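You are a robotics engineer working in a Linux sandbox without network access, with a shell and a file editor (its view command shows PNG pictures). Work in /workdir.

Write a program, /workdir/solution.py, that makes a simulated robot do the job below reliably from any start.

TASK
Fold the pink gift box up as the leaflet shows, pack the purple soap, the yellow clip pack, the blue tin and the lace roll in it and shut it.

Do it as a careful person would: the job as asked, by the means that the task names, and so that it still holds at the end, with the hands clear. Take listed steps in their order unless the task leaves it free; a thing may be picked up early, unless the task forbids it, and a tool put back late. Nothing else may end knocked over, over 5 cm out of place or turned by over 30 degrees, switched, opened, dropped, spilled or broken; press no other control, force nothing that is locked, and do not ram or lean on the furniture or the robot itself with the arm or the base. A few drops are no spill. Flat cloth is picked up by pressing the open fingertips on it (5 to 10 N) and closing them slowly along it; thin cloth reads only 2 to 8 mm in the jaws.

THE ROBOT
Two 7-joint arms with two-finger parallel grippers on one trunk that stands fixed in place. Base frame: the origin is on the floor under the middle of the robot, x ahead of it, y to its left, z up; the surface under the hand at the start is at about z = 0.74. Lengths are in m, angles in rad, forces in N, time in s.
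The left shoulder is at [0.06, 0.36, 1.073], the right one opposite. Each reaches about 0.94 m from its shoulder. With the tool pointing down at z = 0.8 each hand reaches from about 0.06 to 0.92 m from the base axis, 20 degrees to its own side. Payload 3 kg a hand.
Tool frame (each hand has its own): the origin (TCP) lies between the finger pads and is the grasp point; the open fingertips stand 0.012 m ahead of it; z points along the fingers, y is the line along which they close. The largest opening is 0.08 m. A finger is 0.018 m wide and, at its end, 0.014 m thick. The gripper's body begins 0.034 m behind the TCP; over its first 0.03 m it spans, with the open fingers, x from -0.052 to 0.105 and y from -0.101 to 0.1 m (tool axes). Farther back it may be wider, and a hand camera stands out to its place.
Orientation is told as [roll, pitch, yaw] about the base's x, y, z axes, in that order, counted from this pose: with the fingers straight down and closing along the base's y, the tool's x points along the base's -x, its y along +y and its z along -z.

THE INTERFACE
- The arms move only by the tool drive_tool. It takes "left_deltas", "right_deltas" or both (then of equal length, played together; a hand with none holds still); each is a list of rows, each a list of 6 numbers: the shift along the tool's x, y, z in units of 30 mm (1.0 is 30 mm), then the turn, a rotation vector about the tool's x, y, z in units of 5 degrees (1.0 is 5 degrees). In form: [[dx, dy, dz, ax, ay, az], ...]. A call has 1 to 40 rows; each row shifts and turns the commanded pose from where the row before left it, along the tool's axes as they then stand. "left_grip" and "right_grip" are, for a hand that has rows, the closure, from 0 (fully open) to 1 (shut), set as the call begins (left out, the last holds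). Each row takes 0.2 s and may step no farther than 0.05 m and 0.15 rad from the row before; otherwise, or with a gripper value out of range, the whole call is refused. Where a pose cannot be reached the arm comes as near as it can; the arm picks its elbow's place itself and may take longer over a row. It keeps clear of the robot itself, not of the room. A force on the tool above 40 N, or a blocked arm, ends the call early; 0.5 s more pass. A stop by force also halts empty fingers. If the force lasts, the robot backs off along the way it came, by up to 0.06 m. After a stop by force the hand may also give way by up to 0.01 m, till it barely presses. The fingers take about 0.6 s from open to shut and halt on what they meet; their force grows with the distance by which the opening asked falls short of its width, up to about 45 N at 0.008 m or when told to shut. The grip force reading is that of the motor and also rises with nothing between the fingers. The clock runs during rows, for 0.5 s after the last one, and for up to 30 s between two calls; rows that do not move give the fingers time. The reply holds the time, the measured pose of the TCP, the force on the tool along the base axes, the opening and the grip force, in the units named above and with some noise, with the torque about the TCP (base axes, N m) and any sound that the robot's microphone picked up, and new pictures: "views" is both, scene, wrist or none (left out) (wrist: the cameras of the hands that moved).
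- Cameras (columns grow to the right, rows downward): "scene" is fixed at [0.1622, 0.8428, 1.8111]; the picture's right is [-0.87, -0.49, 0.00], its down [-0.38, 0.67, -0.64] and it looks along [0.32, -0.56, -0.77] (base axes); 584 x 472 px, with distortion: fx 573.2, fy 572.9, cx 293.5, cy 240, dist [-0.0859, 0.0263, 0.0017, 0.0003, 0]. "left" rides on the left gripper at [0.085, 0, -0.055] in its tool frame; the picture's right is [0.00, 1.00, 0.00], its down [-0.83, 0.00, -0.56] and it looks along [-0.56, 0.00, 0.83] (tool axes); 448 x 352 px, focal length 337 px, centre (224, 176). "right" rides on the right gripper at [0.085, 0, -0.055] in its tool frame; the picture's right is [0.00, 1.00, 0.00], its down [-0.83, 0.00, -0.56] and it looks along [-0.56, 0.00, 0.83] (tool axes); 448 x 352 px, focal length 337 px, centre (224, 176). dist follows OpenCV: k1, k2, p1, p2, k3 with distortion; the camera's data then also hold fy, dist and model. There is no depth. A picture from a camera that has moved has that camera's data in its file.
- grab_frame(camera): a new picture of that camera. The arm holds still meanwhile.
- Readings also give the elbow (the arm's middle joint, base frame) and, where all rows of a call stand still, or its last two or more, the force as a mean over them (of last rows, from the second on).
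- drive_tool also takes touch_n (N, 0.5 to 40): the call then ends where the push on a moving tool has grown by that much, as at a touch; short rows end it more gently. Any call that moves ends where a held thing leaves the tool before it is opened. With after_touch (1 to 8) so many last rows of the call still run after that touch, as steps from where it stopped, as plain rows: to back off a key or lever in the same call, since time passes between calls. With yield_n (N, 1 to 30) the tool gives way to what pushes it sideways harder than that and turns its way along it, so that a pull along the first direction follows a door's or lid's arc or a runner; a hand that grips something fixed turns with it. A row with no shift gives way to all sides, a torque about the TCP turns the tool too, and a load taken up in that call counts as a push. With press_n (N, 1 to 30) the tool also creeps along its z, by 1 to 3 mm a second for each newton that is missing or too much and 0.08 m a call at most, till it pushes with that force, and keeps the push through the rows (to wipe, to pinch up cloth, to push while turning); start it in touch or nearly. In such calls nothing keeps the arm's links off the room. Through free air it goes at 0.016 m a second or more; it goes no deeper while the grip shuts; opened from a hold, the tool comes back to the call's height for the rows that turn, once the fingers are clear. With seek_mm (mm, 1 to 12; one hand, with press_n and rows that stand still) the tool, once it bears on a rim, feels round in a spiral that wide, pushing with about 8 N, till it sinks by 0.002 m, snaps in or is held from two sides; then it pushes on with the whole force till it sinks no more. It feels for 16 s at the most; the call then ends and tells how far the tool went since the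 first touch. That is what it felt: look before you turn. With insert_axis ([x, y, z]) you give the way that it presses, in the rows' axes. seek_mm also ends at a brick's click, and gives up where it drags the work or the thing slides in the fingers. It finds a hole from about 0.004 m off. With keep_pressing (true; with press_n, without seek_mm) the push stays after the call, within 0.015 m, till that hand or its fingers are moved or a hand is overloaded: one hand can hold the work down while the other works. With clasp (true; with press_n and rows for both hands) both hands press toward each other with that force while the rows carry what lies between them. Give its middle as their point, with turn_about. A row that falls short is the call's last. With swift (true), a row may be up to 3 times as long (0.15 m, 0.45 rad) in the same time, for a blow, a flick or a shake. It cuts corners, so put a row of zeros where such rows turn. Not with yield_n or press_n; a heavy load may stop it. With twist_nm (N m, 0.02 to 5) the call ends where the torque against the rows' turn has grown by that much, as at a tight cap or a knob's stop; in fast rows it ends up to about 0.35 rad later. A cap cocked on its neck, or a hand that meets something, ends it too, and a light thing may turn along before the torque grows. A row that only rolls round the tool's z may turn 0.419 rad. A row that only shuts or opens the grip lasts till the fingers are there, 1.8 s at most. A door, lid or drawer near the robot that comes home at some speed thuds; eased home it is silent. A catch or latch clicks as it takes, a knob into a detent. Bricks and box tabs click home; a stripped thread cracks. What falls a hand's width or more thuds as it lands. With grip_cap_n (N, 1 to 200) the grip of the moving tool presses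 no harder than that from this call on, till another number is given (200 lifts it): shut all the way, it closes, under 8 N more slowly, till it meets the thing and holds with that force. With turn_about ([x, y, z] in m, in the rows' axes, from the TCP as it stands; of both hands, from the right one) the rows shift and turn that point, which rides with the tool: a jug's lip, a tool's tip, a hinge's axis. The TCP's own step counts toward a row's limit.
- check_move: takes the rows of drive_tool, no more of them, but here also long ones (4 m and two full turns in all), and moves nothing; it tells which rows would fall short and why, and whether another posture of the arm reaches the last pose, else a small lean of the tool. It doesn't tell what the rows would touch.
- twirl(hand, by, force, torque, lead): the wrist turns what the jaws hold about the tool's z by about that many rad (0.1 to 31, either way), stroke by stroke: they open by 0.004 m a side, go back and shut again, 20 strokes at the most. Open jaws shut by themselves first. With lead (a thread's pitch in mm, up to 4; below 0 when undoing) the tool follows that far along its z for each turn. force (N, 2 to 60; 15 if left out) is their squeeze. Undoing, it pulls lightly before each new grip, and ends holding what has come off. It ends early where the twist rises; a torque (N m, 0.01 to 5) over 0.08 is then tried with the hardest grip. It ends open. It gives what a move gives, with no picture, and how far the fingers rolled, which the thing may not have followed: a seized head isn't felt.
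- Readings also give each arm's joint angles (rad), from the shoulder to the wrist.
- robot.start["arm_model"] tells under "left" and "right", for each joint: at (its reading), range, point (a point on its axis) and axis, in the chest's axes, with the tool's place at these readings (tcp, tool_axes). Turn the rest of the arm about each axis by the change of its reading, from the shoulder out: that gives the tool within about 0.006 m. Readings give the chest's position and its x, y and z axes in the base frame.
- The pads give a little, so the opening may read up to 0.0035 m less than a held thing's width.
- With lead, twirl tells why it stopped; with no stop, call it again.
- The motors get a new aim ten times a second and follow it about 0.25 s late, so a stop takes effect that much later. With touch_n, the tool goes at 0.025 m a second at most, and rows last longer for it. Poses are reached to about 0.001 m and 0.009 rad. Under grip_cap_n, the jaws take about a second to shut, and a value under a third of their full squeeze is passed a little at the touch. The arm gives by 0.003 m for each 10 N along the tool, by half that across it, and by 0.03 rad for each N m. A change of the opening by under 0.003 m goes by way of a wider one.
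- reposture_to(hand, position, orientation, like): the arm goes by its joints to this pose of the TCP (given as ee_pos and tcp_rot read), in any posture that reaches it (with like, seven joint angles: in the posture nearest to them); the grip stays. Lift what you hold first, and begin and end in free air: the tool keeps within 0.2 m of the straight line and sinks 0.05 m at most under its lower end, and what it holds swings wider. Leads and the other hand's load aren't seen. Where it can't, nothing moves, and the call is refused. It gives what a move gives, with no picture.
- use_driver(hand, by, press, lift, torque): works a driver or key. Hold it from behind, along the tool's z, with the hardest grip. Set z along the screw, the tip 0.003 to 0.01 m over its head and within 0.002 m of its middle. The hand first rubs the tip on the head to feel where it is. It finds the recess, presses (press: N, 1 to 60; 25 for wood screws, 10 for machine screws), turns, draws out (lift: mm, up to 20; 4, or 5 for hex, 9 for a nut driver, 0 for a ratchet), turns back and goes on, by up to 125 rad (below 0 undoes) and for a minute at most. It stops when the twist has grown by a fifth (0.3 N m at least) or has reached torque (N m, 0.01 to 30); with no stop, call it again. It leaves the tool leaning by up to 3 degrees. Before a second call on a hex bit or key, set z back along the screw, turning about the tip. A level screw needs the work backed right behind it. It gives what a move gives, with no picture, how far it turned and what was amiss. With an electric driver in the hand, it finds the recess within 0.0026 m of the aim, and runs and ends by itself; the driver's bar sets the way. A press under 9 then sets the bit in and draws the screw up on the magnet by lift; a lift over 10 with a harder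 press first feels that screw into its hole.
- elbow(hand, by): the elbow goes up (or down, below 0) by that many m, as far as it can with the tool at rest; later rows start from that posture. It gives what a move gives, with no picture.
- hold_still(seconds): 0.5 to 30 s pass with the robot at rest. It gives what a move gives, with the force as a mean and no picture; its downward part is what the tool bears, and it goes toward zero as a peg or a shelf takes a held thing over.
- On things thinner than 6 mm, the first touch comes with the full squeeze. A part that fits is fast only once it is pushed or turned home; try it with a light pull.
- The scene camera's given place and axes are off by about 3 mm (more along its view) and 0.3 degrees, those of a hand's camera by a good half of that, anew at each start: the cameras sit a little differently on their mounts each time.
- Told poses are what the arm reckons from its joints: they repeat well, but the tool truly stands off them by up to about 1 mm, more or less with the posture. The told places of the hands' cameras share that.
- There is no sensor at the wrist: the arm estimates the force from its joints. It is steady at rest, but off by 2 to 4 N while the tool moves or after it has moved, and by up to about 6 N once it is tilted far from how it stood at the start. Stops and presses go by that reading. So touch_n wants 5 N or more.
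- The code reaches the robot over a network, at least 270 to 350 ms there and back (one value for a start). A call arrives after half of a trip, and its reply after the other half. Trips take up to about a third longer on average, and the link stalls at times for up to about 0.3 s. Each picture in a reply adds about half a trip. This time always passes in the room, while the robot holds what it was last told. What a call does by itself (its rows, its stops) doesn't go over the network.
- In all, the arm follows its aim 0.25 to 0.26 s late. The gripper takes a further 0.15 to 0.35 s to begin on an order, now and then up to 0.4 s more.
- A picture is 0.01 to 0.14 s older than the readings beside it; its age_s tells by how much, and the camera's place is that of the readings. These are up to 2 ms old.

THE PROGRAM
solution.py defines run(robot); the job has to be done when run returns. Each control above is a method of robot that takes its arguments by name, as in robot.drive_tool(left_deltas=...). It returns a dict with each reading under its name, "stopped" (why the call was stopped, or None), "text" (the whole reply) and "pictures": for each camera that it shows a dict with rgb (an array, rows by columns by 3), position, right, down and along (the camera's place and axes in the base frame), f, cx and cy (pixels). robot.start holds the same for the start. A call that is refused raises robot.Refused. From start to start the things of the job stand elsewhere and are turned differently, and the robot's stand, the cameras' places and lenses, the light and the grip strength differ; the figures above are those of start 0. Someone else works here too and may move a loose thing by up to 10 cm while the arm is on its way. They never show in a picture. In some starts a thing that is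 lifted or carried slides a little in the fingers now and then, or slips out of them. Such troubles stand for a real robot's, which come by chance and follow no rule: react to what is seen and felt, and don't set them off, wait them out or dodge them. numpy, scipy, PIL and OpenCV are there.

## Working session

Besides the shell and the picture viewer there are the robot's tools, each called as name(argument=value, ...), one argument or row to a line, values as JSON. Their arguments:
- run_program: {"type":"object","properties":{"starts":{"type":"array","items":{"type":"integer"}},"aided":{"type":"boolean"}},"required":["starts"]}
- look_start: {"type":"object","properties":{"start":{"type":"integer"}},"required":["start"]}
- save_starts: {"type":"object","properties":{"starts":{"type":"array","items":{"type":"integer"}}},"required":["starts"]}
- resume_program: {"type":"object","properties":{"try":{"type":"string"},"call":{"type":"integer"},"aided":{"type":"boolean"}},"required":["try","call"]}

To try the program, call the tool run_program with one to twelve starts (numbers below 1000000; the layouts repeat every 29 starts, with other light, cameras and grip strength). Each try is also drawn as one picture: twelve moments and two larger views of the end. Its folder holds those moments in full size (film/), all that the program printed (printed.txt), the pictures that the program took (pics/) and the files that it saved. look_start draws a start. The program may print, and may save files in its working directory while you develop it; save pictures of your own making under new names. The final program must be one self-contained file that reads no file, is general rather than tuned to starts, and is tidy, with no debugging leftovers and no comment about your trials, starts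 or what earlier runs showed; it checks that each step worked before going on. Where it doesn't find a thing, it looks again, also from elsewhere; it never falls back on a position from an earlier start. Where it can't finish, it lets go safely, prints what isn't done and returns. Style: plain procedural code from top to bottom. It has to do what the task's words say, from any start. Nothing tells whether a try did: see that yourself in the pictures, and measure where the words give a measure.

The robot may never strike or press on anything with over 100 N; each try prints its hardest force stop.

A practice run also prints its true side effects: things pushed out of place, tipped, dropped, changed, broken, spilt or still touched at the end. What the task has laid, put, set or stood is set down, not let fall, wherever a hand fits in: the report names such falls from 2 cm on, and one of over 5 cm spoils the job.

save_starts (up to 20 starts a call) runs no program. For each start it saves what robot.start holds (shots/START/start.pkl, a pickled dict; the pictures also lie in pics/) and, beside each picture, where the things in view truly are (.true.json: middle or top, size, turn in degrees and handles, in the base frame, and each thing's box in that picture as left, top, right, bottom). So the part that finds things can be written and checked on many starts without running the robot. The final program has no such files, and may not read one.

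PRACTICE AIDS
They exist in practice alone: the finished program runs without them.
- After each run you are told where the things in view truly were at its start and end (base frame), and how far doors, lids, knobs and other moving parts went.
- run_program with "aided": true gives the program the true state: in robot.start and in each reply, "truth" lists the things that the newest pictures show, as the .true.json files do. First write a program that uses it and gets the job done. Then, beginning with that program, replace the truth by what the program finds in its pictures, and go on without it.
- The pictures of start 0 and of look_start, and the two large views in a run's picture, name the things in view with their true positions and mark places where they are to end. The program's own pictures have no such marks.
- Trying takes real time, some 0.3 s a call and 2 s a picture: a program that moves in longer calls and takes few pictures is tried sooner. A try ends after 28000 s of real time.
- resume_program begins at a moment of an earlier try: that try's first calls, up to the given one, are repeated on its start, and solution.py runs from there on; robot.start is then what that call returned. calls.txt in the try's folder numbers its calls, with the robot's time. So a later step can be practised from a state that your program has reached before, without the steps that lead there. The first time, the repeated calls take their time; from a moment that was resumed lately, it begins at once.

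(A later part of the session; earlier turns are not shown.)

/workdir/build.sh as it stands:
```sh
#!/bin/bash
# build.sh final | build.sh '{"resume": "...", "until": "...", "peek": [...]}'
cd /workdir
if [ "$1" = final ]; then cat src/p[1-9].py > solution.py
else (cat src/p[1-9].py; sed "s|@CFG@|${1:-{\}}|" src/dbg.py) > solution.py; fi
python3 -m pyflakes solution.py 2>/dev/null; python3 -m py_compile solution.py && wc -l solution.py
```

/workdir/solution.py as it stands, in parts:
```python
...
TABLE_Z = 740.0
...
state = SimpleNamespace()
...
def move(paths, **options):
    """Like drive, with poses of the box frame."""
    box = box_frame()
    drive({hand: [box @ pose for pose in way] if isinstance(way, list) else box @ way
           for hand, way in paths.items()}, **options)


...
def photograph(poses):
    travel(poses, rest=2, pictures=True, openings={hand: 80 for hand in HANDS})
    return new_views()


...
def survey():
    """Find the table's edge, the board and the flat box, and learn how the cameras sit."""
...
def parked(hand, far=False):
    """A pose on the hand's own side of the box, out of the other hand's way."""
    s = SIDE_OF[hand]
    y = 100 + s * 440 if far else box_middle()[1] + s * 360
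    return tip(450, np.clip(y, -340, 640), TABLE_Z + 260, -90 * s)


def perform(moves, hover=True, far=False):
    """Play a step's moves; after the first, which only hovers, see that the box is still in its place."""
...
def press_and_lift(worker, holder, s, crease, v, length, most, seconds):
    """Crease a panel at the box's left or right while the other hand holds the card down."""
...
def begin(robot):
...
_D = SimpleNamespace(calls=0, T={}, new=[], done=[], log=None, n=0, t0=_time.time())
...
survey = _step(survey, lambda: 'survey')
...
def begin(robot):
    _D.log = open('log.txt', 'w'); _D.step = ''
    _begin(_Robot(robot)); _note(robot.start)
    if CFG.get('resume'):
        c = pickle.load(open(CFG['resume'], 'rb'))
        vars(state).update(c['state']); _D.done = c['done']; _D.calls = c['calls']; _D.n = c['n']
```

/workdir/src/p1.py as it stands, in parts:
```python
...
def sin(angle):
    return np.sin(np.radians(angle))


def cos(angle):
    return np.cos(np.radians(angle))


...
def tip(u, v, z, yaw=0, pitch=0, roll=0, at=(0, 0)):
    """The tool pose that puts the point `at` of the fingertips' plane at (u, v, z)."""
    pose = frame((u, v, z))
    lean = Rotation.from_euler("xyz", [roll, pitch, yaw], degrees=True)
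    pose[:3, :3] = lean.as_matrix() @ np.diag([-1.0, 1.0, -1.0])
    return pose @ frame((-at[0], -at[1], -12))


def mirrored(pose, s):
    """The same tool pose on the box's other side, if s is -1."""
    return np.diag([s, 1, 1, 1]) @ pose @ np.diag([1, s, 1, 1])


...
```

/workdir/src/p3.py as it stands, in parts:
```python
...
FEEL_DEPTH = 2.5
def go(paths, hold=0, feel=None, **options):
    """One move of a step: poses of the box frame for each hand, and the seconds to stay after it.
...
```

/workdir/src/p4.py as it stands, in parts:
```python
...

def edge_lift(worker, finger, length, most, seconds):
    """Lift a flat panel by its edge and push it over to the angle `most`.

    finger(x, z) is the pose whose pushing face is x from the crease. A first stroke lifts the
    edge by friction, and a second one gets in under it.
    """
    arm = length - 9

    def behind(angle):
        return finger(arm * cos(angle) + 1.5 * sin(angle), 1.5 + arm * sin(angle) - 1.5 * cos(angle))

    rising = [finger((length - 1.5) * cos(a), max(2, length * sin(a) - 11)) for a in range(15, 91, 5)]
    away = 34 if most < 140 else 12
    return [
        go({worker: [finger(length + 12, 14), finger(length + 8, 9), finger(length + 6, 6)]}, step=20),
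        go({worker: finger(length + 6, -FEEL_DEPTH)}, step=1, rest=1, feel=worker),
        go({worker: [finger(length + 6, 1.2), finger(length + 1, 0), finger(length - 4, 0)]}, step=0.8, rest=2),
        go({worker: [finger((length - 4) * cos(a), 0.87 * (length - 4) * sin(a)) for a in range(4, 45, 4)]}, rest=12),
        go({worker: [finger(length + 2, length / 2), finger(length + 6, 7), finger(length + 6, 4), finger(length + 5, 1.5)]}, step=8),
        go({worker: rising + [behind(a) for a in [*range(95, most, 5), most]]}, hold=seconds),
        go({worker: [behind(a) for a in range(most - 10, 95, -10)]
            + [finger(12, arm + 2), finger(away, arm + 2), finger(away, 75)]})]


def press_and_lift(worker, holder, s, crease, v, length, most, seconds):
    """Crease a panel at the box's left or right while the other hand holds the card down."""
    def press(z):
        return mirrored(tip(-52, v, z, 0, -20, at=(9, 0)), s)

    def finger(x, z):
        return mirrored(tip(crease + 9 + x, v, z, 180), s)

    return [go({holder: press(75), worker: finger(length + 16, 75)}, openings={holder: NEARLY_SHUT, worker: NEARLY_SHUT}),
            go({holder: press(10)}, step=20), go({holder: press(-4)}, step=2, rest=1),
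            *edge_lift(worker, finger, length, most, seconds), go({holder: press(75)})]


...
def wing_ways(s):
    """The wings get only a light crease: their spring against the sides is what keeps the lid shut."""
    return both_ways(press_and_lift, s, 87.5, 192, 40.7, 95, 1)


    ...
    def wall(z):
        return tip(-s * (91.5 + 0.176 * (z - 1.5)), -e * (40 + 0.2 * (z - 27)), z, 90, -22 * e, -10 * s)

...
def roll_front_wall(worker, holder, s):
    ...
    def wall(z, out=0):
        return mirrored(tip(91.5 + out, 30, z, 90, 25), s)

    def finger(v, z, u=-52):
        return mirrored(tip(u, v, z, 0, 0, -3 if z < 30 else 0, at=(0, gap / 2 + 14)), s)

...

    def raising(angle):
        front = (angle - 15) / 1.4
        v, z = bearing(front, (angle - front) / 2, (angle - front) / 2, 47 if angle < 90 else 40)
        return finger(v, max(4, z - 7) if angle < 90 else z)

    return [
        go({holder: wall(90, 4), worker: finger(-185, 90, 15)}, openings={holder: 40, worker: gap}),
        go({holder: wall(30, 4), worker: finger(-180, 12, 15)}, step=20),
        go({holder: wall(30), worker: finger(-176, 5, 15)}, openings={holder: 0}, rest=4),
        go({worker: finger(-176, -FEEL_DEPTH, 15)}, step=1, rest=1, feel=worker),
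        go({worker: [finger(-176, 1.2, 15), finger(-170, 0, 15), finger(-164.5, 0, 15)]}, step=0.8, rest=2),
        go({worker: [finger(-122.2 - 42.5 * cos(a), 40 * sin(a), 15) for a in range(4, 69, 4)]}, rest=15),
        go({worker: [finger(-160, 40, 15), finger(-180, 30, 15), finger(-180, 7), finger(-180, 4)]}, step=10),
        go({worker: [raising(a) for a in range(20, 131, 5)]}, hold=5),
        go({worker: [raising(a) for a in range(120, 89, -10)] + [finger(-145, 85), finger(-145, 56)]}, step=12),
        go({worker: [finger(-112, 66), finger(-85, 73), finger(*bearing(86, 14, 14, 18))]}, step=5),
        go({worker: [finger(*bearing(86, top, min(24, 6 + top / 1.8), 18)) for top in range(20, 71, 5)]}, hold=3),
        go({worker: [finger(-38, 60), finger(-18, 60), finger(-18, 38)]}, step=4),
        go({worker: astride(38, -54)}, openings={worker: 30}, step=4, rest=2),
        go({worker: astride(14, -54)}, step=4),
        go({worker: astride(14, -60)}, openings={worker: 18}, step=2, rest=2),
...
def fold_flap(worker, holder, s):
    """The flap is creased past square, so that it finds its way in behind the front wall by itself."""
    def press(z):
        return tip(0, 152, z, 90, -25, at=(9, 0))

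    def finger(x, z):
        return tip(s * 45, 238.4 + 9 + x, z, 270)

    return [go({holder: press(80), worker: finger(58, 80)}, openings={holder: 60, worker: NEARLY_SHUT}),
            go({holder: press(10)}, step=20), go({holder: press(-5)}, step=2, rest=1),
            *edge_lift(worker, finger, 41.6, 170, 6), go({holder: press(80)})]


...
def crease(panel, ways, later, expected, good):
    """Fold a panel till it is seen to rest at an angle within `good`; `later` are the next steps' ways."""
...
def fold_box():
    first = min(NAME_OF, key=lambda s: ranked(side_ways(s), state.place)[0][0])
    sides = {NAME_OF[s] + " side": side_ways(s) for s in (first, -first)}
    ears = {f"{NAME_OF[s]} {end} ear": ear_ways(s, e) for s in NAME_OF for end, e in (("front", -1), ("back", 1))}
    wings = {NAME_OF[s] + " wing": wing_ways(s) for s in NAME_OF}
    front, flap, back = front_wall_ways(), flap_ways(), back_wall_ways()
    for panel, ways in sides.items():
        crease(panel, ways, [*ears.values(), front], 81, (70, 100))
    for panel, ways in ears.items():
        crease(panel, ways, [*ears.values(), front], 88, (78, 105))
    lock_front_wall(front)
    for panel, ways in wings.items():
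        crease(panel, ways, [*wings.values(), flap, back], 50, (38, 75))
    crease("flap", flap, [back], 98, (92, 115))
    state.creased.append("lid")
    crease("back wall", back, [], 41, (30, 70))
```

```bash
cd /workdir && python3 - <<'EOF'
s=open('src/p4.py').read()
a=s.index('def edge_lift'); b=s.index('def press_and_lift')
s=s[:a]+'''def first_stroke(worker, finger, length, most):
    """Lift a flat panel's edge by friction, which leaves it standing a little off the table.

    finger(x, z) is the pose whose pushing edge is x from the crease and z over the table.
    """
    arc = [finger((length - 4.5) * cos(a), 0.87 * (length - 4.5) * sin(a)) for a in range(0, most + 1, 4)]
    return [
        go({worker: [finger(length + 12, 14), finger(length + 8, 9), finger(length + 6, 6)]}, step=20),
        go({worker: finger(length + 6, -FEEL_DEPTH)}, step=1, rest=1, feel=worker),
        go({worker: [finger(length + 6, 1), finger(length + 1, 0), finger(length - 3, 0), finger(length - 3, -3)]}, step=0.8),
        go({worker: arc}, rest=12)]


def edge_lift(worker, finger, length, most, seconds):
    """Get in under a flat panel's edge and push the panel over to the angle `most`."""
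    arm = length - 9

    def lean(angle):
        return np.interp(angle, (60, 110), (0, 25))

    def behind(angle):
        off = 1.5 + 18 * max(0, -sin(angle + lean(angle)))
        return finger(arm * cos(angle) + off * sin(angle), 1.5 + arm * sin(angle) - off * cos(angle), lean(angle))

    rising = [finger((length - 1.5) * cos(a), max(2, length * sin(a) - 11), lean(a)) for a in range(15, 91, 5)]
    away = 34 if most < 140 else 12
    return [
        *first_stroke(worker, finger, length, 44),
        go({worker: [finger(length + 2, length / 2), finger(length + 6, 7), finger(length + 6, 4), finger(length + 5, 1.5)]},
           step=8),
        go({worker: rising + [behind(a) for a in [*range(95, most, 5), most]]}, hold=seconds),
        go({worker: [behind(a) for a in range(most - 10, 95, -10)]
            + [finger(12, arm + 2, 18), finger(away, arm + 6, 15), finger(away, 75, 15)]})]


'''+s[b:]
s=s.replace('''    def finger(x, z):
        return mirrored(tip(crease + 9 + x, v, z, 180), s)
''','''    def finger(x, z, lean=0):
        return mirrored(tip(crease + x, v, z, 180, -lean, at=(-9, 0)), s)
''')
s=s.replace('''    def finger(x, z):
        return tip(s * 45, 238.4 + 9 + x, z, 270)
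''','''    def finger(x, z, lean=0):
        return tip(s * 45, 238.4 + x, z, 270, -lean, at=(-9, 0))
''')
s=s.replace("return tip(0, 152, z, 90, -25, at=(9, 0))","return tip(0, 146, z, 90, -25, at=(9, 0))")
a=s.index('        go({holder: wall(30, 4), worker: finger(-180, 12, 15)}'); b=s.index('        go({worker: [finger(-160, 40, 15)')
s=s[:a]+'''        go({holder: wall(30, 4)}, step=20),
        go({holder: wall(30)}, openings={holder: 0}, rest=4),
        *first_stroke(worker, lambda x, z: finger(-122.2 - x, z, 15), 46.8, 68),
'''+s[b:]
open('src/p4.py','w').write(s)
EOF
./build.sh '{"resume":"/workdir/runs/062_start13/ck_179.pkl","tries":3}'
```

```text
1260 solution.py
```

resume_program(
  try="062_start13",
  call=179,
  aided=true,
)

```text
start 13: the program ran to its end; ended at 724 s after 70 calls; force stops 0; side effects: none; picture: runs/066_start13/film.png
truly, at the start (base frame, m): pink gift box middle [0.5, 0.16, 0.741], turned -20.0 degrees; purple soap middle [0.545, -0.148, 0.757], turned 14.0 degrees; pink gift box inside top [0.501, 0.162, 0.743], turned -20.0 degrees; yellow clip pack middle [0.627, -0.128, 0.756], turned 14.0 degrees; blue tin middle [0.649, -0.216, 0.757], turned 14.0 degrees; lace roll middle [0.567, -0.237, 0.757], turned 14.0 degrees; board of goods middle [0.597, -0.18, 0.744], turned 14.0 degrees; pink gift box right side middle [0.61, 0.121, 0.741], turned to 0.0 degrees (shut 90.0, open 0.0); pink gift box back wall middle [0.531, 0.246, 0.741], turned to -0.0 degrees (shut 90.0, open 0.0); pink gift box front wall middle [0.469, 0.074, 0.741], turned to -0.0 degrees (shut 90.0, open 0.0); pink gift box right back ear middle [0.64, 0.207, 0.741], turned to 0.0 degrees (shut 90.0, open 0.0); pink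 gift box wall top middle [0.46, 0.048, 0.741], turned to -0.0 degrees (shut 90.0, open 0.0); pink gift box right front ear middle [0.578, 0.034, 0.741], turned to -0.0 degrees (shut 90.0, open 0.0); pink gift box left side middle [0.391, 0.199, 0.741], turned to -0.0 degrees (shut 90.0, open 0.0); pink gift box inner wall middle [0.451, 0.022, 0.741], turned to -0.0 degrees (shut 90.0, open 0.0); pink gift box left back ear middle [0.421, 0.285, 0.741], turned to 0.0 degrees (shut 90.0, open 0.0)
truly, at the end (base frame, m): pink gift box middle [0.473, 0.033, 0.741], turned -50.0 degrees; purple soap middle [0.545, -0.148, 0.757], turned 14.0 degrees; pink gift box inside top [0.474, 0.034, 0.743], turned -50.0 degrees; yellow clip pack middle [0.627, -0.128, 0.756], turned 14.0 degrees; blue tin middle [0.649, -0.216, 0.757], turned 14.0 degrees; lace roll middle [0.567, -0.237, 0.757], turned 14.0 degrees; pink gift box left lid wing middle [0.521, 0.203, 0.822], turned to 51.9 degrees (shut 90.0, open 0.0); pink gift box lid flap middle [0.616, 0.154, 0.864], turned to 92.1 degrees (shut 90.0, open 0.0); pink gift box lid middle [0.59, 0.132, 0.809], turned to 4.0 degrees (shut 90.0, open 0.0); pink gift box right side middle [0.532, -0.037, 0.766], turned to 89.9 degrees (shut 90.0, open 0.0); pink gift box right front ear middle [0.465, -0.056, 0.766], turned to 89.6 degrees (shut 90.0, open 0.0); pink gift box wall top middle [0.424, -0.009, 0.791], turned to 81.9 degrees (shut 90.0, open 0.0); pink gift box right back ear middle [0.563, 0.025, 0.766], turned to 88.7 degrees (shut 90.0, open 0.0); pink gift box right lid wing middle [0.651, 0.052, 0.82], turned to 40.2 degrees (shut 90.0, open 0.0); pink gift box inner wall middle [0.427, -0.006, 0.767], turned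 to 97.2 degrees (shut 90.0, open 0.0); pink gift box left back ear middle [0.48, 0.122, 0.766], turned to 89.7 degrees (shut 90.0, open 0.0)
truly, parts that move: pink gift box right side turns from 90 (shut) to 0 (open) degrees: 0 at the start, 0 to 90.3 on the way, 89.9 at the end; pink gift box back wall turns from 90 (shut) to 0 (open) degrees: -0 at the start, -1.1 to 38.4 on the way, 35.7 at the end; pink gift box front wall turns from 90 (shut) to 0 (open) degrees: -0 at the start, -0 to 89.5 on the way, 89.5 at the end; pink gift box right back ear turns from 90 (shut) to 0 (open) degrees: 0 at the start, 0 to 88.7 on the way, 88.7 at the end; pink gift box wall top turns from 90 (shut) to 0 (open) degrees: -0 at the start, -0 to 81.9 on the way, 81.9 at the end; pink gift box right front ear turns from 90 (shut) to 0 (open) degrees: -0 at the start, -0 to 89.6 on the way, 89.6 at the end; pink gift box left side turns from 90 (shut) to 0 (open) degrees: -0 at the start, -0 to 89.9 on the way, 89.7 at the end; pink gift box inner wall turns from 90 (shut) to 0 (open) degrees: -0 at the start, -0 to 97.2 on the way, 97.2 at the end
left wing (call 179, real 3)
  look v31 c195 t=557 at[472,20,-60] mm=0.000 err[-0.1,-1.3,0.0] WT=69/82 IW=70/97 LW=1/2
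  look v33 c211 t=601 at[474,18,-60] mm=0.000 err[-0.1,-1.4,0.1] WT=69/82 IW=70/97 LW=45/45
flap (call 211, real 87)
  look v35 c227 t=657 at[474,17,-59] mm=0.000 err[0.1,-1.3,-0.4] WT=69/82 IW=69/97 LF=93/92
back wall (call 227, real 140)
  carry [482.  40. -50.]
  look v37 c237 t=684 at[481,39,-50] mm=0.000 err[-0.5,-0.9,0.0] WT=64/82 IW=69/97 BW=-1
  look v39 c249 t=723 at[472,31,-50] mm=0.000 err[-1.0,-1.9,0.5] WT=64/82 IW=69/97 BW=34 LW=44/52
```

```bash
cd /workdir && cut -c1-200 runs/066_start13/log.txt | grep -v "^23[0-7] t"
```

```text
left wing (call 179, real 3)
180 CHECK 0.7s 11 every row is in reach
183 t=521 l[-153.3  191.9   74.5] F[1 0 1] o4 r[ 43.2 192.1  77.8] F[-1  1 -1] o4
184 t=523 r[ 44.1 191.9  12.6] F[ 0  2 -1] o4
185 t=525 r[ 43.8 192.6   6. ] F[-1 -1 14] o4
186 t=527 l[-143.1  191.5    6.4] F[2 1 0] o4
187 t=530 l[-142.9  191.7    0.4] F[-1  2  4] o4
188 t=535 l[-137.   192.     0.2] F[-7  0  4] o4
189 t=541 l[-122.8  191.6   23.2] F[1 1 1] o4
190 t=543 l[-142.7  191.8    3.2] F[0 1 1] o4
191 t=548 l[-95.4 192.   32.6] F[1 1 0] o4
192 t=549 l[-95.8 191.4  32.2] F[1 1 0] o4 r[ 46.  193.6   6. ] F[ 2  1 13] o4
193 t=552 l[-129.9  192.    74.5] F[ 3  0 -1] o4
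194 t=553 r[ 43.3 191.7  76.9] F[-1  3 -1] o4
195 t=557 l[-144.1  191.6  221.4] F[-1 -1  0] o80 r[150.1  21.4 219.1] F[-1  1  0] o80
  look v31 c195 t=557 at[472,20,-60] mm=0.000 err[-0.1,-1.3,0.0] WT=69/82 IW=70/97 LW=1/2
196 CHECK 0.7s 11 every row is in reach
199 t=566 l[-153.4  192.8   75.1] F[0 0 2] o4 r[ 43.8 192.1  77.9] F[-1  2  0] o3
200 t=568 r[ 43.2 192.1  13.1] F[-2  2  1] o3
201 t=570 r[ 43.6 192.7   6.2] F[-1  0 14] o3
202 t=572 l[-143.5  192.     6.6] F[ 1  1 -1] o4
203 t=575 l[-143.2  191.7    0.5] F[-1 -1  4] o4
204 t=580 l[-136.9  192.3    0.3] F[-8  0  6] o4
205 t=586 l[-126.8  192.7   23.8] F[-9  1  2] o4
206 t=588 l[-143.   192.     3.1] F[1 1 1] o4
207 t=592 l[-96.7 191.7  32. ] F[-1  0  0] o4
208 t=594 l[-96.6 191.7  32.2] F[-1  0  0] o4 r[ 47.1 194.    5.9] F[ 5  0 14] o3
209 t=596 l[-131.1  191.3   74.4] F[1 2 1] o4
210 t=597 r[ 44.4 192.4  77.7] F[-3  2 -2] o3
211 t=601 l[-144.4  191.5  221.2] F[-1 -1 -1] o80 r[150.3  21.5 219. ] F[-1  2  0] o80
  look v33 c211 t=601 at[474,18,-60] mm=0.000 err[-0.1,-1.4,0.1] WT=69/82 IW=70/97 LW=45/45
flap (call 211, real 87)
212 CHECK 1.3s 13 every row is in reach
215 t=610 l[-44.7 305.3  79.9] F[ 1  0 -1] o4 r[  0.6 154.   83.4] F[1 2 0] o60
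216 t=612 r[  0.2 154.3  14. ] F[0 2 1] o60
217 t=615 r[  0.3 154.5   6.9] F[ 2 -1 15] o60
218 t=617 l[-44.9 294.5   6.5] F[ 0  0 -2] o4
219 t=620 l[-44.9 294.6   0.4] F[-1  1  2] o4
220 t=625 l[-45.9 289.6   1.6] F[-2 11  4] o4
221 t=630 l[-45.1 274.1  24.1] F[ 0  0 -1] o4
222 t=633 l[-44.9 294.4   3.8] F[1 0 0] o4
223 t=640 l[-44.5 216.2  13.8] F[1 5 6] o4
224 t=647 l[-44.6 216.2  13.8] F[1 5 5] o4 r[ -0.4 154.    6.8] F[ 2 -4 14] o60
225 t=650 l[-44.8 259.1  74.9] F[-1  1  0] o4
226 t=652 r[  0.7 153.7  83.3] F[ 1  2 -1] o60
227 t=657 l[-145.7  171.3  221.2] F[ 0  0 -1] o80 r[148.5   0.7 220.4] F[-1  1 -1] o80
  look v35 c227 t=657 at[474,17,-59] mm=0.000 err[0.1,-1.3,-0.4] WT=69/82 IW=69/97 LF=93/92
back wall (call 227, real 140)
228 CHECK 1.2s 13 every row is in reach
  carry [482.  40. -50.]
  look v37 c237 t=684 at[481,39,-50] mm=0.000 err[-0.5,-0.9,0.0] WT=64/82 IW=69/97 BW=-1
238 CHECK 0.6s 13 every row is in reach
241 t=693 l[-99.5 217.7  79.7] F[3 2 1] o60 r[ 91.4 -66.5  80.3] F[ 0  0 -1] o40
242 t=695 l[-99.2 187.2  22. ] F[2 1 1] o60 r[ 91.8 -29.8  27.8] F[2 1 2] o40
243 t=697 l[-84.8 183.6  24.5] F[ 3 -5  9] o3 r[ 90.7 -28.2  28.1] F[-2  6  1] o3
244 t=704 l[-87.5  46.2 122.1] F[-3  2  1] o3
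245 t=711 l[-87.7  45.9 121.6] F[-3  1  0] o3 r[ 92.1 -30.4  27.6] F[ 4 -1  2] o3
246 t=715 l[-87.1 129.7 102.8] F[ 1 -3 -1] o3
247 t=717 l[-99.4 131.3 102.8] F[ 0 -1 -1] o60 r[ 91.1 -29.9  28. ] F[1 0 1] o34
248 t=718 l[-99.6 109.2 164.8] F[1 0 0] o60 r[ 91.2 -66.7  79.8] F[1 1 1] o34
249 t=723 l[-129.   171.9  218.7] F[2 1 0] o80 r[131.1 -45.8 220.8] F[ 1  2 -1] o80
  look v39 c249 t=723 at[472,31,-50] mm=0.000 err[-1.0,-1.9,0.5] WT=64/82 IW=69/97 BW=34 LW=44/52
```

```bash
cd /workdir && ./build.sh '{"resume":"/workdir/runs/062_start13/ck_179.pkl","peek":["x"],"show":["left wing"],"cam":"own"}' && cat >> solution.py <<'EOF'
def run(robot):
    begin(robot); state.reply=robot.start; _D.step='y'
    m=press_and_lift('left','right',-1,87.5,192,40.7,95,1)
    perform(m[:6]); _D.step='x'
    f=lambda x,z: mirrored(tip(87.5+x,192,z,180,0,at=(-9,0)),-1)
    L=40.7
    for a in (0,2,4,6,8,10,12,14,16,20,24,28):
        move({'left':f((L-4.5)*cos(a),0.87*(L-4.5)*sin(a))})
EOF
```

```text
1260 solution.py
```

resume_program(
  try="062_start13",
  call=179,
  aided=true,
)

```text
start 13: the program ran to its end; ended at 554 s after 32 calls; force stops 0; side effects: gift box lid is still touched; picture: runs/067_start13/film.png
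truly, at the start (base frame, m): pink gift box middle [0.5, 0.16, 0.741], turned -20.0 degrees; purple soap middle [0.545, -0.148, 0.757], turned 14.0 degrees; pink gift box inside top [0.501, 0.162, 0.743], turned -20.0 degrees; yellow clip pack middle [0.627, -0.128, 0.756], turned 14.0 degrees; blue tin middle [0.649, -0.216, 0.757], turned 14.0 degrees; lace roll middle [0.567, -0.237, 0.757], turned 14.0 degrees; board of goods middle [0.597, -0.18, 0.744], turned 14.0 degrees; pink gift box right side middle [0.61, 0.121, 0.741], turned to 0.0 degrees (shut 90.0, open 0.0); pink gift box back wall middle [0.531, 0.246, 0.741], turned to -0.0 degrees (shut 90.0, open 0.0); pink gift box front wall middle [0.469, 0.074, 0.741], turned to -0.0 degrees (shut 90.0, open 0.0); pink gift box right back ear middle [0.64, 0.207, 0.741], turned to 0.0 degrees (shut 90.0, open 0.0); pink gift box wall top middle [0.46, 0.048, 0.741], turned to -0.0 degrees (shut 90.0, open 0.0); pink gift box right front ear middle [0.578, 0.034, 0.741], turned to -0.0 degrees (shut 90.0, open 0.0); pink gift box left side middle [0.391, 0.199, 0.741], turned to -0.0 degrees (shut 90.0, open 0.0); pink gift box inner wall middle [0.451, 0.022, 0.741], turned to -0.0 degrees (shut 90.0, open 0.0); pink gift box left back ear middle [0.421, 0.285, 0.741], turned to 0.0 degrees (shut 90.0, open 0.0)
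truly, at the end (base frame, m): pink gift box middle [0.473, 0.021, 0.742], turned -60.0 degrees; purple soap middle [0.545, -0.148, 0.757], turned 14.0 degrees; pink gift box inside top [0.475, 0.022, 0.743], turned -60.0 degrees; lace roll middle [0.567, -0.237, 0.757], turned 14.0 degrees; pink gift box left lid wing middle [0.577, 0.202, 0.741], turned to 0.0 degrees (shut 90.0, open 0.0); pink gift box lid middle [0.627, 0.109, 0.741], turned to 0.1 degrees (shut 90.0, open 0.0); pink gift box right lid wing middle [0.68, 0.023, 0.753], turned to 40.4 degrees (shut 90.0, open 0.0); pink gift box lid flap middle [0.698, 0.15, 0.742], turned to 0.2 degrees (shut 90.0, open 0.0); pink gift box back wall middle [0.553, 0.066, 0.742], turned to -0.1 degrees (shut 90.0, open 0.0); pink gift box left back ear middle [0.496, 0.108, 0.766], turned to 90.0 degrees (shut 90.0, open 0.0); pink gift box left side middle [0.428, 0.1, 0.766], turned to 89.9 degrees (shut 90.0, open 0.0); pink gift box right side middle [0.519, -0.059, 0.766], turned to 88.8 degrees (shut 90.0, open 0.0); pink gift box inner wall middle [0.422, -0.009, 0.767], turned to 97.2 degrees (shut 90.0, open 0.0); pink gift box wall top middle [0.418, -0.011, 0.791], turned to 81.9 degrees (shut 90.0, open 0.0); pink gift box front wall middle [0.415, -0.012, 0.766], turned to 89.5 degrees (shut 90.0, open 0.0); board of goods middle [0.597, -0.18, 0.744], turned 14.0 degrees
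truly, parts that move: pink gift box right side turns from 90 (shut) to 0 (open) degrees: 0 at the start, 0 to 88.8 on the way, 88.8 at the end; pink gift box back wall turns from 90 (shut) to 0 (open) degrees: -0 at the start, -0.1 to -0 on the way, -0.1 at the end; pink gift box front wall turns from 90 (shut) to 0 (open) degrees: -0 at the start, -0 to 89.5 on the way, 89.5 at the end; pink gift box right back ear turns from 90 (shut) to 0 (open) degrees: 0 at the start, 0 to 88.6 on the way, 88.6 at the end; pink gift box wall top turns from 90 (shut) to 0 (open) degrees: -0 at the start, -0 to 81.9 on the way, 81.9 at the end; pink gift box right front ear turns from 90 (shut) to 0 (open) degrees: -0 at the start, -0 to -0 on the way, -0 at the end; pink gift box left side turns from 90 (shut) to 0 (open) degrees: -0 at the start, -0 to 89.9 on the way, 89.9 at the end; pink gift box inner wall turns from 90 (shut) to 0 (open) degrees: -0 at the start, -0 to 97.2 on the way, 97.2 at the end
```

```bash
cd /workdir && cut -c1-200 runs/067_start13/log.txt; ls runs/067_start13/pics | tail -3
```

```text
182 t=520 l[-153.5  191.7   74.7] F[2 1 1] o4 r[ 43.4 192.1  77.2] F[ 0  1 -2] o4
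183 t=522 r[ 43.6 191.7  12.8] F[ 1  1 -2] o4
184 t=525 r[ 43.3 192.9   6.1] F[-1 -2 14] o4
185 t=527 l[-143.2  192.3    6.4] F[0 0 1] o4
186 t=530 l[-142.8  191.5    0.5] F[-2 -3  5] o3
187 t=535 l[-136.5  192.3    0.5] F[-7  0  4] o4
188 t=536 l[-135.8  192.5    0.5] F[-7  0  0] o4 |  box[0.2 2.9] 0
190 t=538 l[-135.7  192.2    1. ] F[-5  2 -1] o4 | LW=1 box[1.1 2.4] 0
192 t=539 l[-135.6  192.5    2.4] F[-6  1 -1] o4 | LW=3 box[1.1 2.4] 0
194 t=541 l[-135.5  192.3    3.5] F[-6  2 -1] o4 | LW=4 box[1.1 2.4] 0
196 t=542 l[-135.7  192.3    4.6] F[-6  2  0] o4 | LW=6 box[1.1 2.4] 0
198 t=544 l[-135.5  192.3    5.5] F[-6  1  0] o4 | LW=7 box[1.1 2.4] 0
200 t=545 l[-135.2  192.1    6.8] F[-6  1 -1] o4 | LW=8 box[1.1 2.4] 0
202 t=547 l[-135.1  192.2    7.5] F[-6  2 -1] o4 | LW=8 box[1.1 2.4] 0
204 t=549 l[-135.   192.1    8.7] F[-6  1 -1] o4 | LW=9 box[1.1 2.4] 0
206 t=550 l[-134.4  192.3   10.5] F[-7  1 -2] o4 | LW=11 box[1.1 2.4] 0
208 t=552 l[-129.9  192.    14.1] F[1 0 0] o4 |  box[1.1 2.4] 0
210 t=553 l[-128.7  191.5   16.6] F[0 2 0] o4 |  box[1.1 2.4] 0
254_left.png
256_left.json
256_left.png
```

```bash
cd /workdir && python3 - <<'EOF'
s=open('src/p4.py').read()
s=s.replace("arc = [finger((length - 4.5) * cos(a), 0.87 * (length - 4.5) * sin(a)) for a in range(0, most + 1, 4)]",
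 "arc = [finger(length * cos(a) - 7.5, length * sin(a)) for a in range(0, most + 1, 3)]")
s=s.replace("finger(length - 3, 0), finger(length - 3, -3)]}, step=0.8),","finger(length - 6, 0), finger(length - 6, -2)]}, step=1),")
s=s.replace("*first_stroke(worker, finger, length, 44),","*first_stroke(worker, finger, length, 33),")
s=s.replace("46.8, 68),","46.8, 48),")
s=s.replace("go({holder: press(-4)}, step=2, rest=1),","go({holder: press(-8)}, step=2, rest=1),")
s=s.replace("go({holder: press(-5)}, step=2, rest=1),","go({holder: press(-8)}, step=2, rest=1),")
s=s.replace('''        off = 1.5 + 18 * max(0, -sin(angle + lean(angle)))
        return finger(arm * cos(angle) + off * sin(angle), 1.5 + arm * sin(angle) - off * cos(angle), lean(angle))
''','''        out = arm + np.interp(angle, (152, 176), (0, 14))
        off = 1.5 + 18 * max(0, -sin(angle + lean(angle)))
        return finger(out * cos(angle) + off * sin(angle), 1.5 + out * sin(angle) - off * cos(angle), lean(angle))
''')
s=s.replace("41.6, 170, 6)","41.6, 180, 8)").replace('crease("flap", flap, [back], 98, (92, 115))','crease("flap", flap, [back], 102, (98, 120))')
s=s.replace("40.7, 95, 1)","40.7, 100, 1)")
open('src/p4.py','w').write(s)
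EOF
./build.sh '{"resume":"/workdir/runs/062_start13/ck_179.pkl","tries":2}'
```

```text
1261 solution.py
```

resume_program(
  try="062_start13",
  call=179,
  aided=true,
)

```text
start 13: the program ran to its end; ended at 683 s after 54 calls; force stops 0; side effects: none; picture: runs/068_start13/film.png
truly, at the start (base frame, m): pink gift box middle [0.5, 0.16, 0.741], turned -20.0 degrees; purple soap middle [0.545, -0.148, 0.757], turned 14.0 degrees; pink gift box inside top [0.501, 0.162, 0.743], turned -20.0 degrees; yellow clip pack middle [0.627, -0.128, 0.756], turned 14.0 degrees; blue tin middle [0.649, -0.216, 0.757], turned 14.0 degrees; lace roll middle [0.567, -0.237, 0.757], turned 14.0 degrees; board of goods middle [0.597, -0.18, 0.744], turned 14.0 degrees; pink gift box right side middle [0.61, 0.121, 0.741], turned to 0.0 degrees (shut 90.0, open 0.0); pink gift box back wall middle [0.531, 0.246, 0.741], turned to -0.0 degrees (shut 90.0, open 0.0); pink gift box front wall middle [0.469, 0.074, 0.741], turned to -0.0 degrees (shut 90.0, open 0.0); pink gift box right back ear middle [0.64, 0.207, 0.741], turned to 0.0 degrees (shut 90.0, open 0.0); pink gift box wall top middle [0.46, 0.048, 0.741], turned to -0.0 degrees (shut 90.0, open 0.0); pink gift box right front ear middle [0.578, 0.034, 0.741], turned to -0.0 degrees (shut 90.0, open 0.0); pink gift box left side middle [0.391, 0.199, 0.741], turned to -0.0 degrees (shut 90.0, open 0.0); pink gift box inner wall middle [0.451, 0.022, 0.741], turned to -0.0 degrees (shut 90.0, open 0.0); pink gift box left back ear middle [0.421, 0.285, 0.741], turned to 0.0 degrees (shut 90.0, open 0.0)
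truly, at the end (base frame, m): pink gift box middle [0.475, 0.033, 0.741], turned -50.0 degrees; purple soap middle [0.545, -0.148, 0.757], turned 14.0 degrees; pink gift box inside top [0.477, 0.034, 0.743], turned -50.0 degrees; yellow clip pack middle [0.627, -0.128, 0.756], turned 14.0 degrees; blue tin middle [0.649, -0.216, 0.757], turned 14.0 degrees; lace roll middle [0.567, -0.237, 0.757], turned 14.0 degrees; pink gift box left lid wing middle [0.528, 0.205, 0.819], turned to 51.4 degrees (shut 90.0, open 0.0); pink gift box lid flap middle [0.622, 0.155, 0.855], turned to 102.8 degrees (shut 90.0, open 0.0); pink gift box lid middle [0.595, 0.133, 0.806], turned to 0.5 degrees (shut 90.0, open 0.0); pink gift box right side middle [0.534, -0.037, 0.766], turned to 90.2 degrees (shut 90.0, open 0.0); pink gift box right front ear middle [0.466, -0.056, 0.766], turned to 89.6 degrees (shut 90.0, open 0.0); pink gift box wall top middle [0.426, -0.008, 0.791], turned to 81.9 degrees (shut 90.0, open 0.0); pink gift box right back ear middle [0.565, 0.025, 0.766], turned to 88.7 degrees (shut 90.0, open 0.0); pink gift box inner wall middle [0.429, -0.005, 0.767], turned to 97.2 degrees (shut 90.0, open 0.0); pink gift box right lid wing middle [0.657, 0.053, 0.817], turned to 40.3 degrees (shut 90.0, open 0.0); pink gift box left back ear middle [0.483, 0.123, 0.766], turned to 89.9 degrees (shut 90.0, open 0.0)
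truly, parts that move: pink gift box right side turns from 90 (shut) to 0 (open) degrees: 0 at the start, 0 to 90.3 on the way, 90.2 at the end; pink gift box back wall turns from 90 (shut) to 0 (open) degrees: -0 at the start, -1.9 to 36.6 on the way, 35.3 at the end; pink gift box front wall turns from 90 (shut) to 0 (open) degrees: -0 at the start, -0 to 89.5 on the way, 89.5 at the end; pink gift box right back ear turns from 90 (shut) to 0 (open) degrees: 0 at the start, 0 to 88.7 on the way, 88.7 at the end; pink gift box wall top turns from 90 (shut) to 0 (open) degrees: -0 at the start, -0 to 81.9 on the way, 81.9 at the end; pink gift box right front ear turns from 90 (shut) to 0 (open) degrees: -0 at the start, -0 to 89.6 on the way, 89.6 at the end; pink gift box left side turns from 90 (shut) to 0 (open) degrees: -0 at the start, -0 to 89.9 on the way, 89.7 at the end; pink gift box inner wall turns from 90 (shut) to 0 (open) degrees: -0 at the start, -0 to 97.2 on the way, 97.2 at the end
left wing (call 179, real 3)
  look v31 c195 t=558 at[472,19,-60] mm=0.000 err[-0.9,-0.7,0.0] WT=69/82 IW=70/97 LW=48/49
flap (call 195, real 43)
  look v33 c211 t=616 at[472,18,-59] mm=0.000 err[-0.5,-1.5,0.5] WT=69/82 IW=69/97 LF=103/103
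back wall (call 211, real 95)
  carry [482.  40. -50.]
  look v35 c221 t=643 at[483,40,-50] mm=0.000 err[-0.1,-0.8,0.2] WT=66/82 IW=69/97 BW=-1
  look v37 c233 t=682 at[475,31,-50] mm=0.000 err[-0.2,-1.6,-0.2] WT=69/82 IW=69/97 BW=35
```

```bash
cd /workdir && cut -c1-150 runs/068_start13/log.txt | head -42
```

```text
left wing (call 179, real 3)
180 CHECK 0.6s 12 every row is in reach
183 t=521 l[-153.1  192.2   74.7] F[1 0 1] o4 r[ 43.7 192.2  77.8] F[-1  1 -1] o4
184 t=523 r[ 43.6 191.9  12.4] F[ 0  2 -1] o4
185 t=526 r[ 43.6 192.5   6. ] F[-1 -4 20] o4
186 t=528 l[-143.3  191.4    6.1] F[2 2 0] o4
187 t=531 l[-143.3  191.4    0.4] F[0 2 4] o4
188 t=535 l[-136.   192.2    0.5] F[-11  -1   6] o4
189 t=541 l[-127.6  192.3   23.4] F[-9  1  3] o4
190 t=543 l[-142.7  192.6    3.3] F[-1  1  0] o4
191 t=548 l[-93.7 191.4  30.8] F[-2  1  0] o4
192 t=550 l[-93.7 191.4  30.8] F[-2  1  0] o4 r[ 46.1 194.5   5.9] F[ 2  0 20] o4
193 t=552 l[-130.3  192.6   73.2] F[2 1 0] o4
194 t=553 r[ 43.9 191.2  77. ] F[0 2 1] o4
195 t=558 l[-145.4  190.7  220.6] F[0 0 0] o80 r[150.   21.7 219.2] F[0 2 1] o80
  look v31 c195 t=558 at[472,19,-60] mm=0.000 err[-0.9,-0.7,0.0] WT=69/82 IW=70/97 LW=48/49
flap (call 195, real 43)
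196 CHECK 0.9s 13 every row is in reach
199 t=567 l[-45.4 305.8  79.8] F[2 0 0] o4 r[ -0.3 154.2  83.9] F[1 2 1] o60
200 t=569 r[ -0.2 153.8  14. ] F[1 0 2] o60
201 t=572 r[ -0.7 154.5   6.6] F[ 2 -6 23] o60
202 t=574 l[-44.7 295.3   6. ] F[0 1 0] o4
203 t=577 l[-44.8 294.7   0.4] F[ 1 -1  3] o4
204 t=582 l[-46.2 289.2   1.2] F[ 1 14  0] o4
205 t=587 l[-46.5 279.9  27. ] F[ 1 11  2] o4
206 t=589 l[-45.3 294.4   2.9] F[ 1  1 -1] o4
207 t=597 l[-45.3 202.2  10.9] F[0 6 6] o4
208 t=606 l[-45.3 202.2  10.9] F[0 6 6] o4 r[ -1.  154.2   6.4] F[ 2 -6 22] o60
209 t=609 l[-45.7 258.9  73.4] F[1 1 1] o4
210 t=610 r[  0.3 154.3  83.5] F[1 1 0] o60
211 t=616 l[-145.   171.1  220. ] F[1 0 0] o80 r[149.5   0.8 220.4] F[-1  0 -1] o80
  look v33 c211 t=616 at[472,18,-59] mm=0.000 err[-0.5,-1.5,0.5] WT=69/82 IW=69/97 LF=103/103
back wall (call 211, real 95)
212 CHECK 0.8s 13 every row is in reach
  carry [482.  40. -50.]
215 t=625 l[-92.4  -0.   90.4] F[ 0  0 -1] o40 r[ 297.6 -201.5  260. ] F[ 1  2 -1] o80
216 t=627 l[-92.2  -0.2  28.3] F[2 0 0] o40
217 t=629 l[-92.2  -0.2  28.3] F[1 0 0] o3
218 t=634 l[-104.1    4.1   28.1] F[0 0 1] o3
219 t=636 l[-91.6   0.1  28.1] F[ 0  0 -1] o30
220 t=637 l[-92.4  -0.   79.8] F[0 0 0] o30
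221 t=643 l[-128.2  194.9  220.2] F[ 0  1 -1] o80 r[131.8 -23.8 219.2] F[-1  1 -2] o80
```

```bash
cd /workdir; cat tmp/tv.py | head -50; ./build.sh '{}' && cat >> solution.py <<'EOF'
def run(robot):
    begin(robot); survey()
    x,y=state.board
    photograph({'right':tip(min(x-20,600),y-110,TABLE_Z+230,90),'left':tip(min(x-20,520),y+300,TABLE_Z+250,-90,15)})
    for n in ('purple soap','yellow clip pack','blue tin','lace roll'):
        t=_D.T[n]; x,y=np.array(t['centre'][:2])*1000
        if n in ('purple soap','lace roll'):
            photograph({'right':tip(x,y,TABLE_Z+110,t['yaw']+(0 if n=='lace roll' else 90)),'left':parked('left',True)})
    pickle.dump(_D.T,open('truth.pkl','wb'))
EOF
```

```text
import sys,pickle,glob,time,json
exec(''.join(open(f'/workdir/src/{p}.py').read() for p in ('p1','p2')))
np.set_printoptions(precision=2,suppress=True,linewidth=200)
def things(reps):
    T={}
    for r in reps:
        tr=r.get('truth') or []; tr=tr['things'] if isinstance(tr,dict) else tr
        T.update({t['name']:t for t in tr})
    return T
def trueplace(T):
    b=T['pink gift box']; p=np.array([b['centre'][0]*1000,b['centre'][1]*1000,b['yaw']])
    return p
def overlay(view):
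    labels,_=draw(view,state.place,state.angles)
    im=np.clip(view.rgb*1.2,0,255).astype(np.uint8).copy()
    im[view.free==0]//=3
    im=cv2.resize(im,None,fx=2,fy=2,interpolation=cv2.INTER_NEAREST); L=cv2.resize(labels,None,fx=2,fy=2,interpolation=cv2.INTER_NEAREST)
    e=(L!=np.roll(L,1,0))|(L!=np.roll(L,1,1)); im[e]=(0,160,255)
    for n,p,nn,f in edge_matches(view,3):
        for x,y in f: cv2.circle(im,(int(2*x+1),int(2*y+1)),1,(0,255,0),-1)
    return im
def mont(ims,cols,path='/workdir/tmp/m1.png',sc=1):
    ims=list(ims)
    while len(ims)%cols: ims.append(ims[0]*0)
    m=np.vstack([np.hstack(ims[i:i+cols]) for i in range(0,len(ims),cols)])
    cv2.imwrite(path,cv2.resize(m,None,fx=sc,fy=sc,interpolation=cv2.INTER_AREA)[:,:,::-1])
def load(d):
    reps=pickle.load(open(d+'/views.pkl','rb'))
    state.white={}; state.mount={h:np.zeros(6) for h in HANDS}; state.packed={}; state.angles={n:0. for n in PANELS}; state.place=np.array([500,200,0.])
    V=[]
    for r in reps: state.reply=r; V+=new_views()
    return reps,V
if __name__=='__main__':
  for d in sorted(glob.glob('/workdir/runs/05[67]_*')):
    t=time.time(); reps,V=load(d); T=things(reps)
    state.edge=find_table_edge(V[:2]); t1=time.time()
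    search(V[:2],range(-180,180,4)); p0=state.place.copy(); t2=time.time()
    fit(V[:2]); p1=state.place.copy(); m=mismatch(V[:2]); t3=time.time()
    fit(V,calibrate=True); t4=time.time()
    tp=trueplace(T); print(d[-8:],state.edge,p0-tp,p1-tp,state.place-tp,round(m,3),round(mismatch(V),3),state.mount['left'],state.mount['right'],np.diff([t,t1,t2,t3,t4]))
  mont([overlay(v) for v in V[2:6]],2)
1261 solution.py
```

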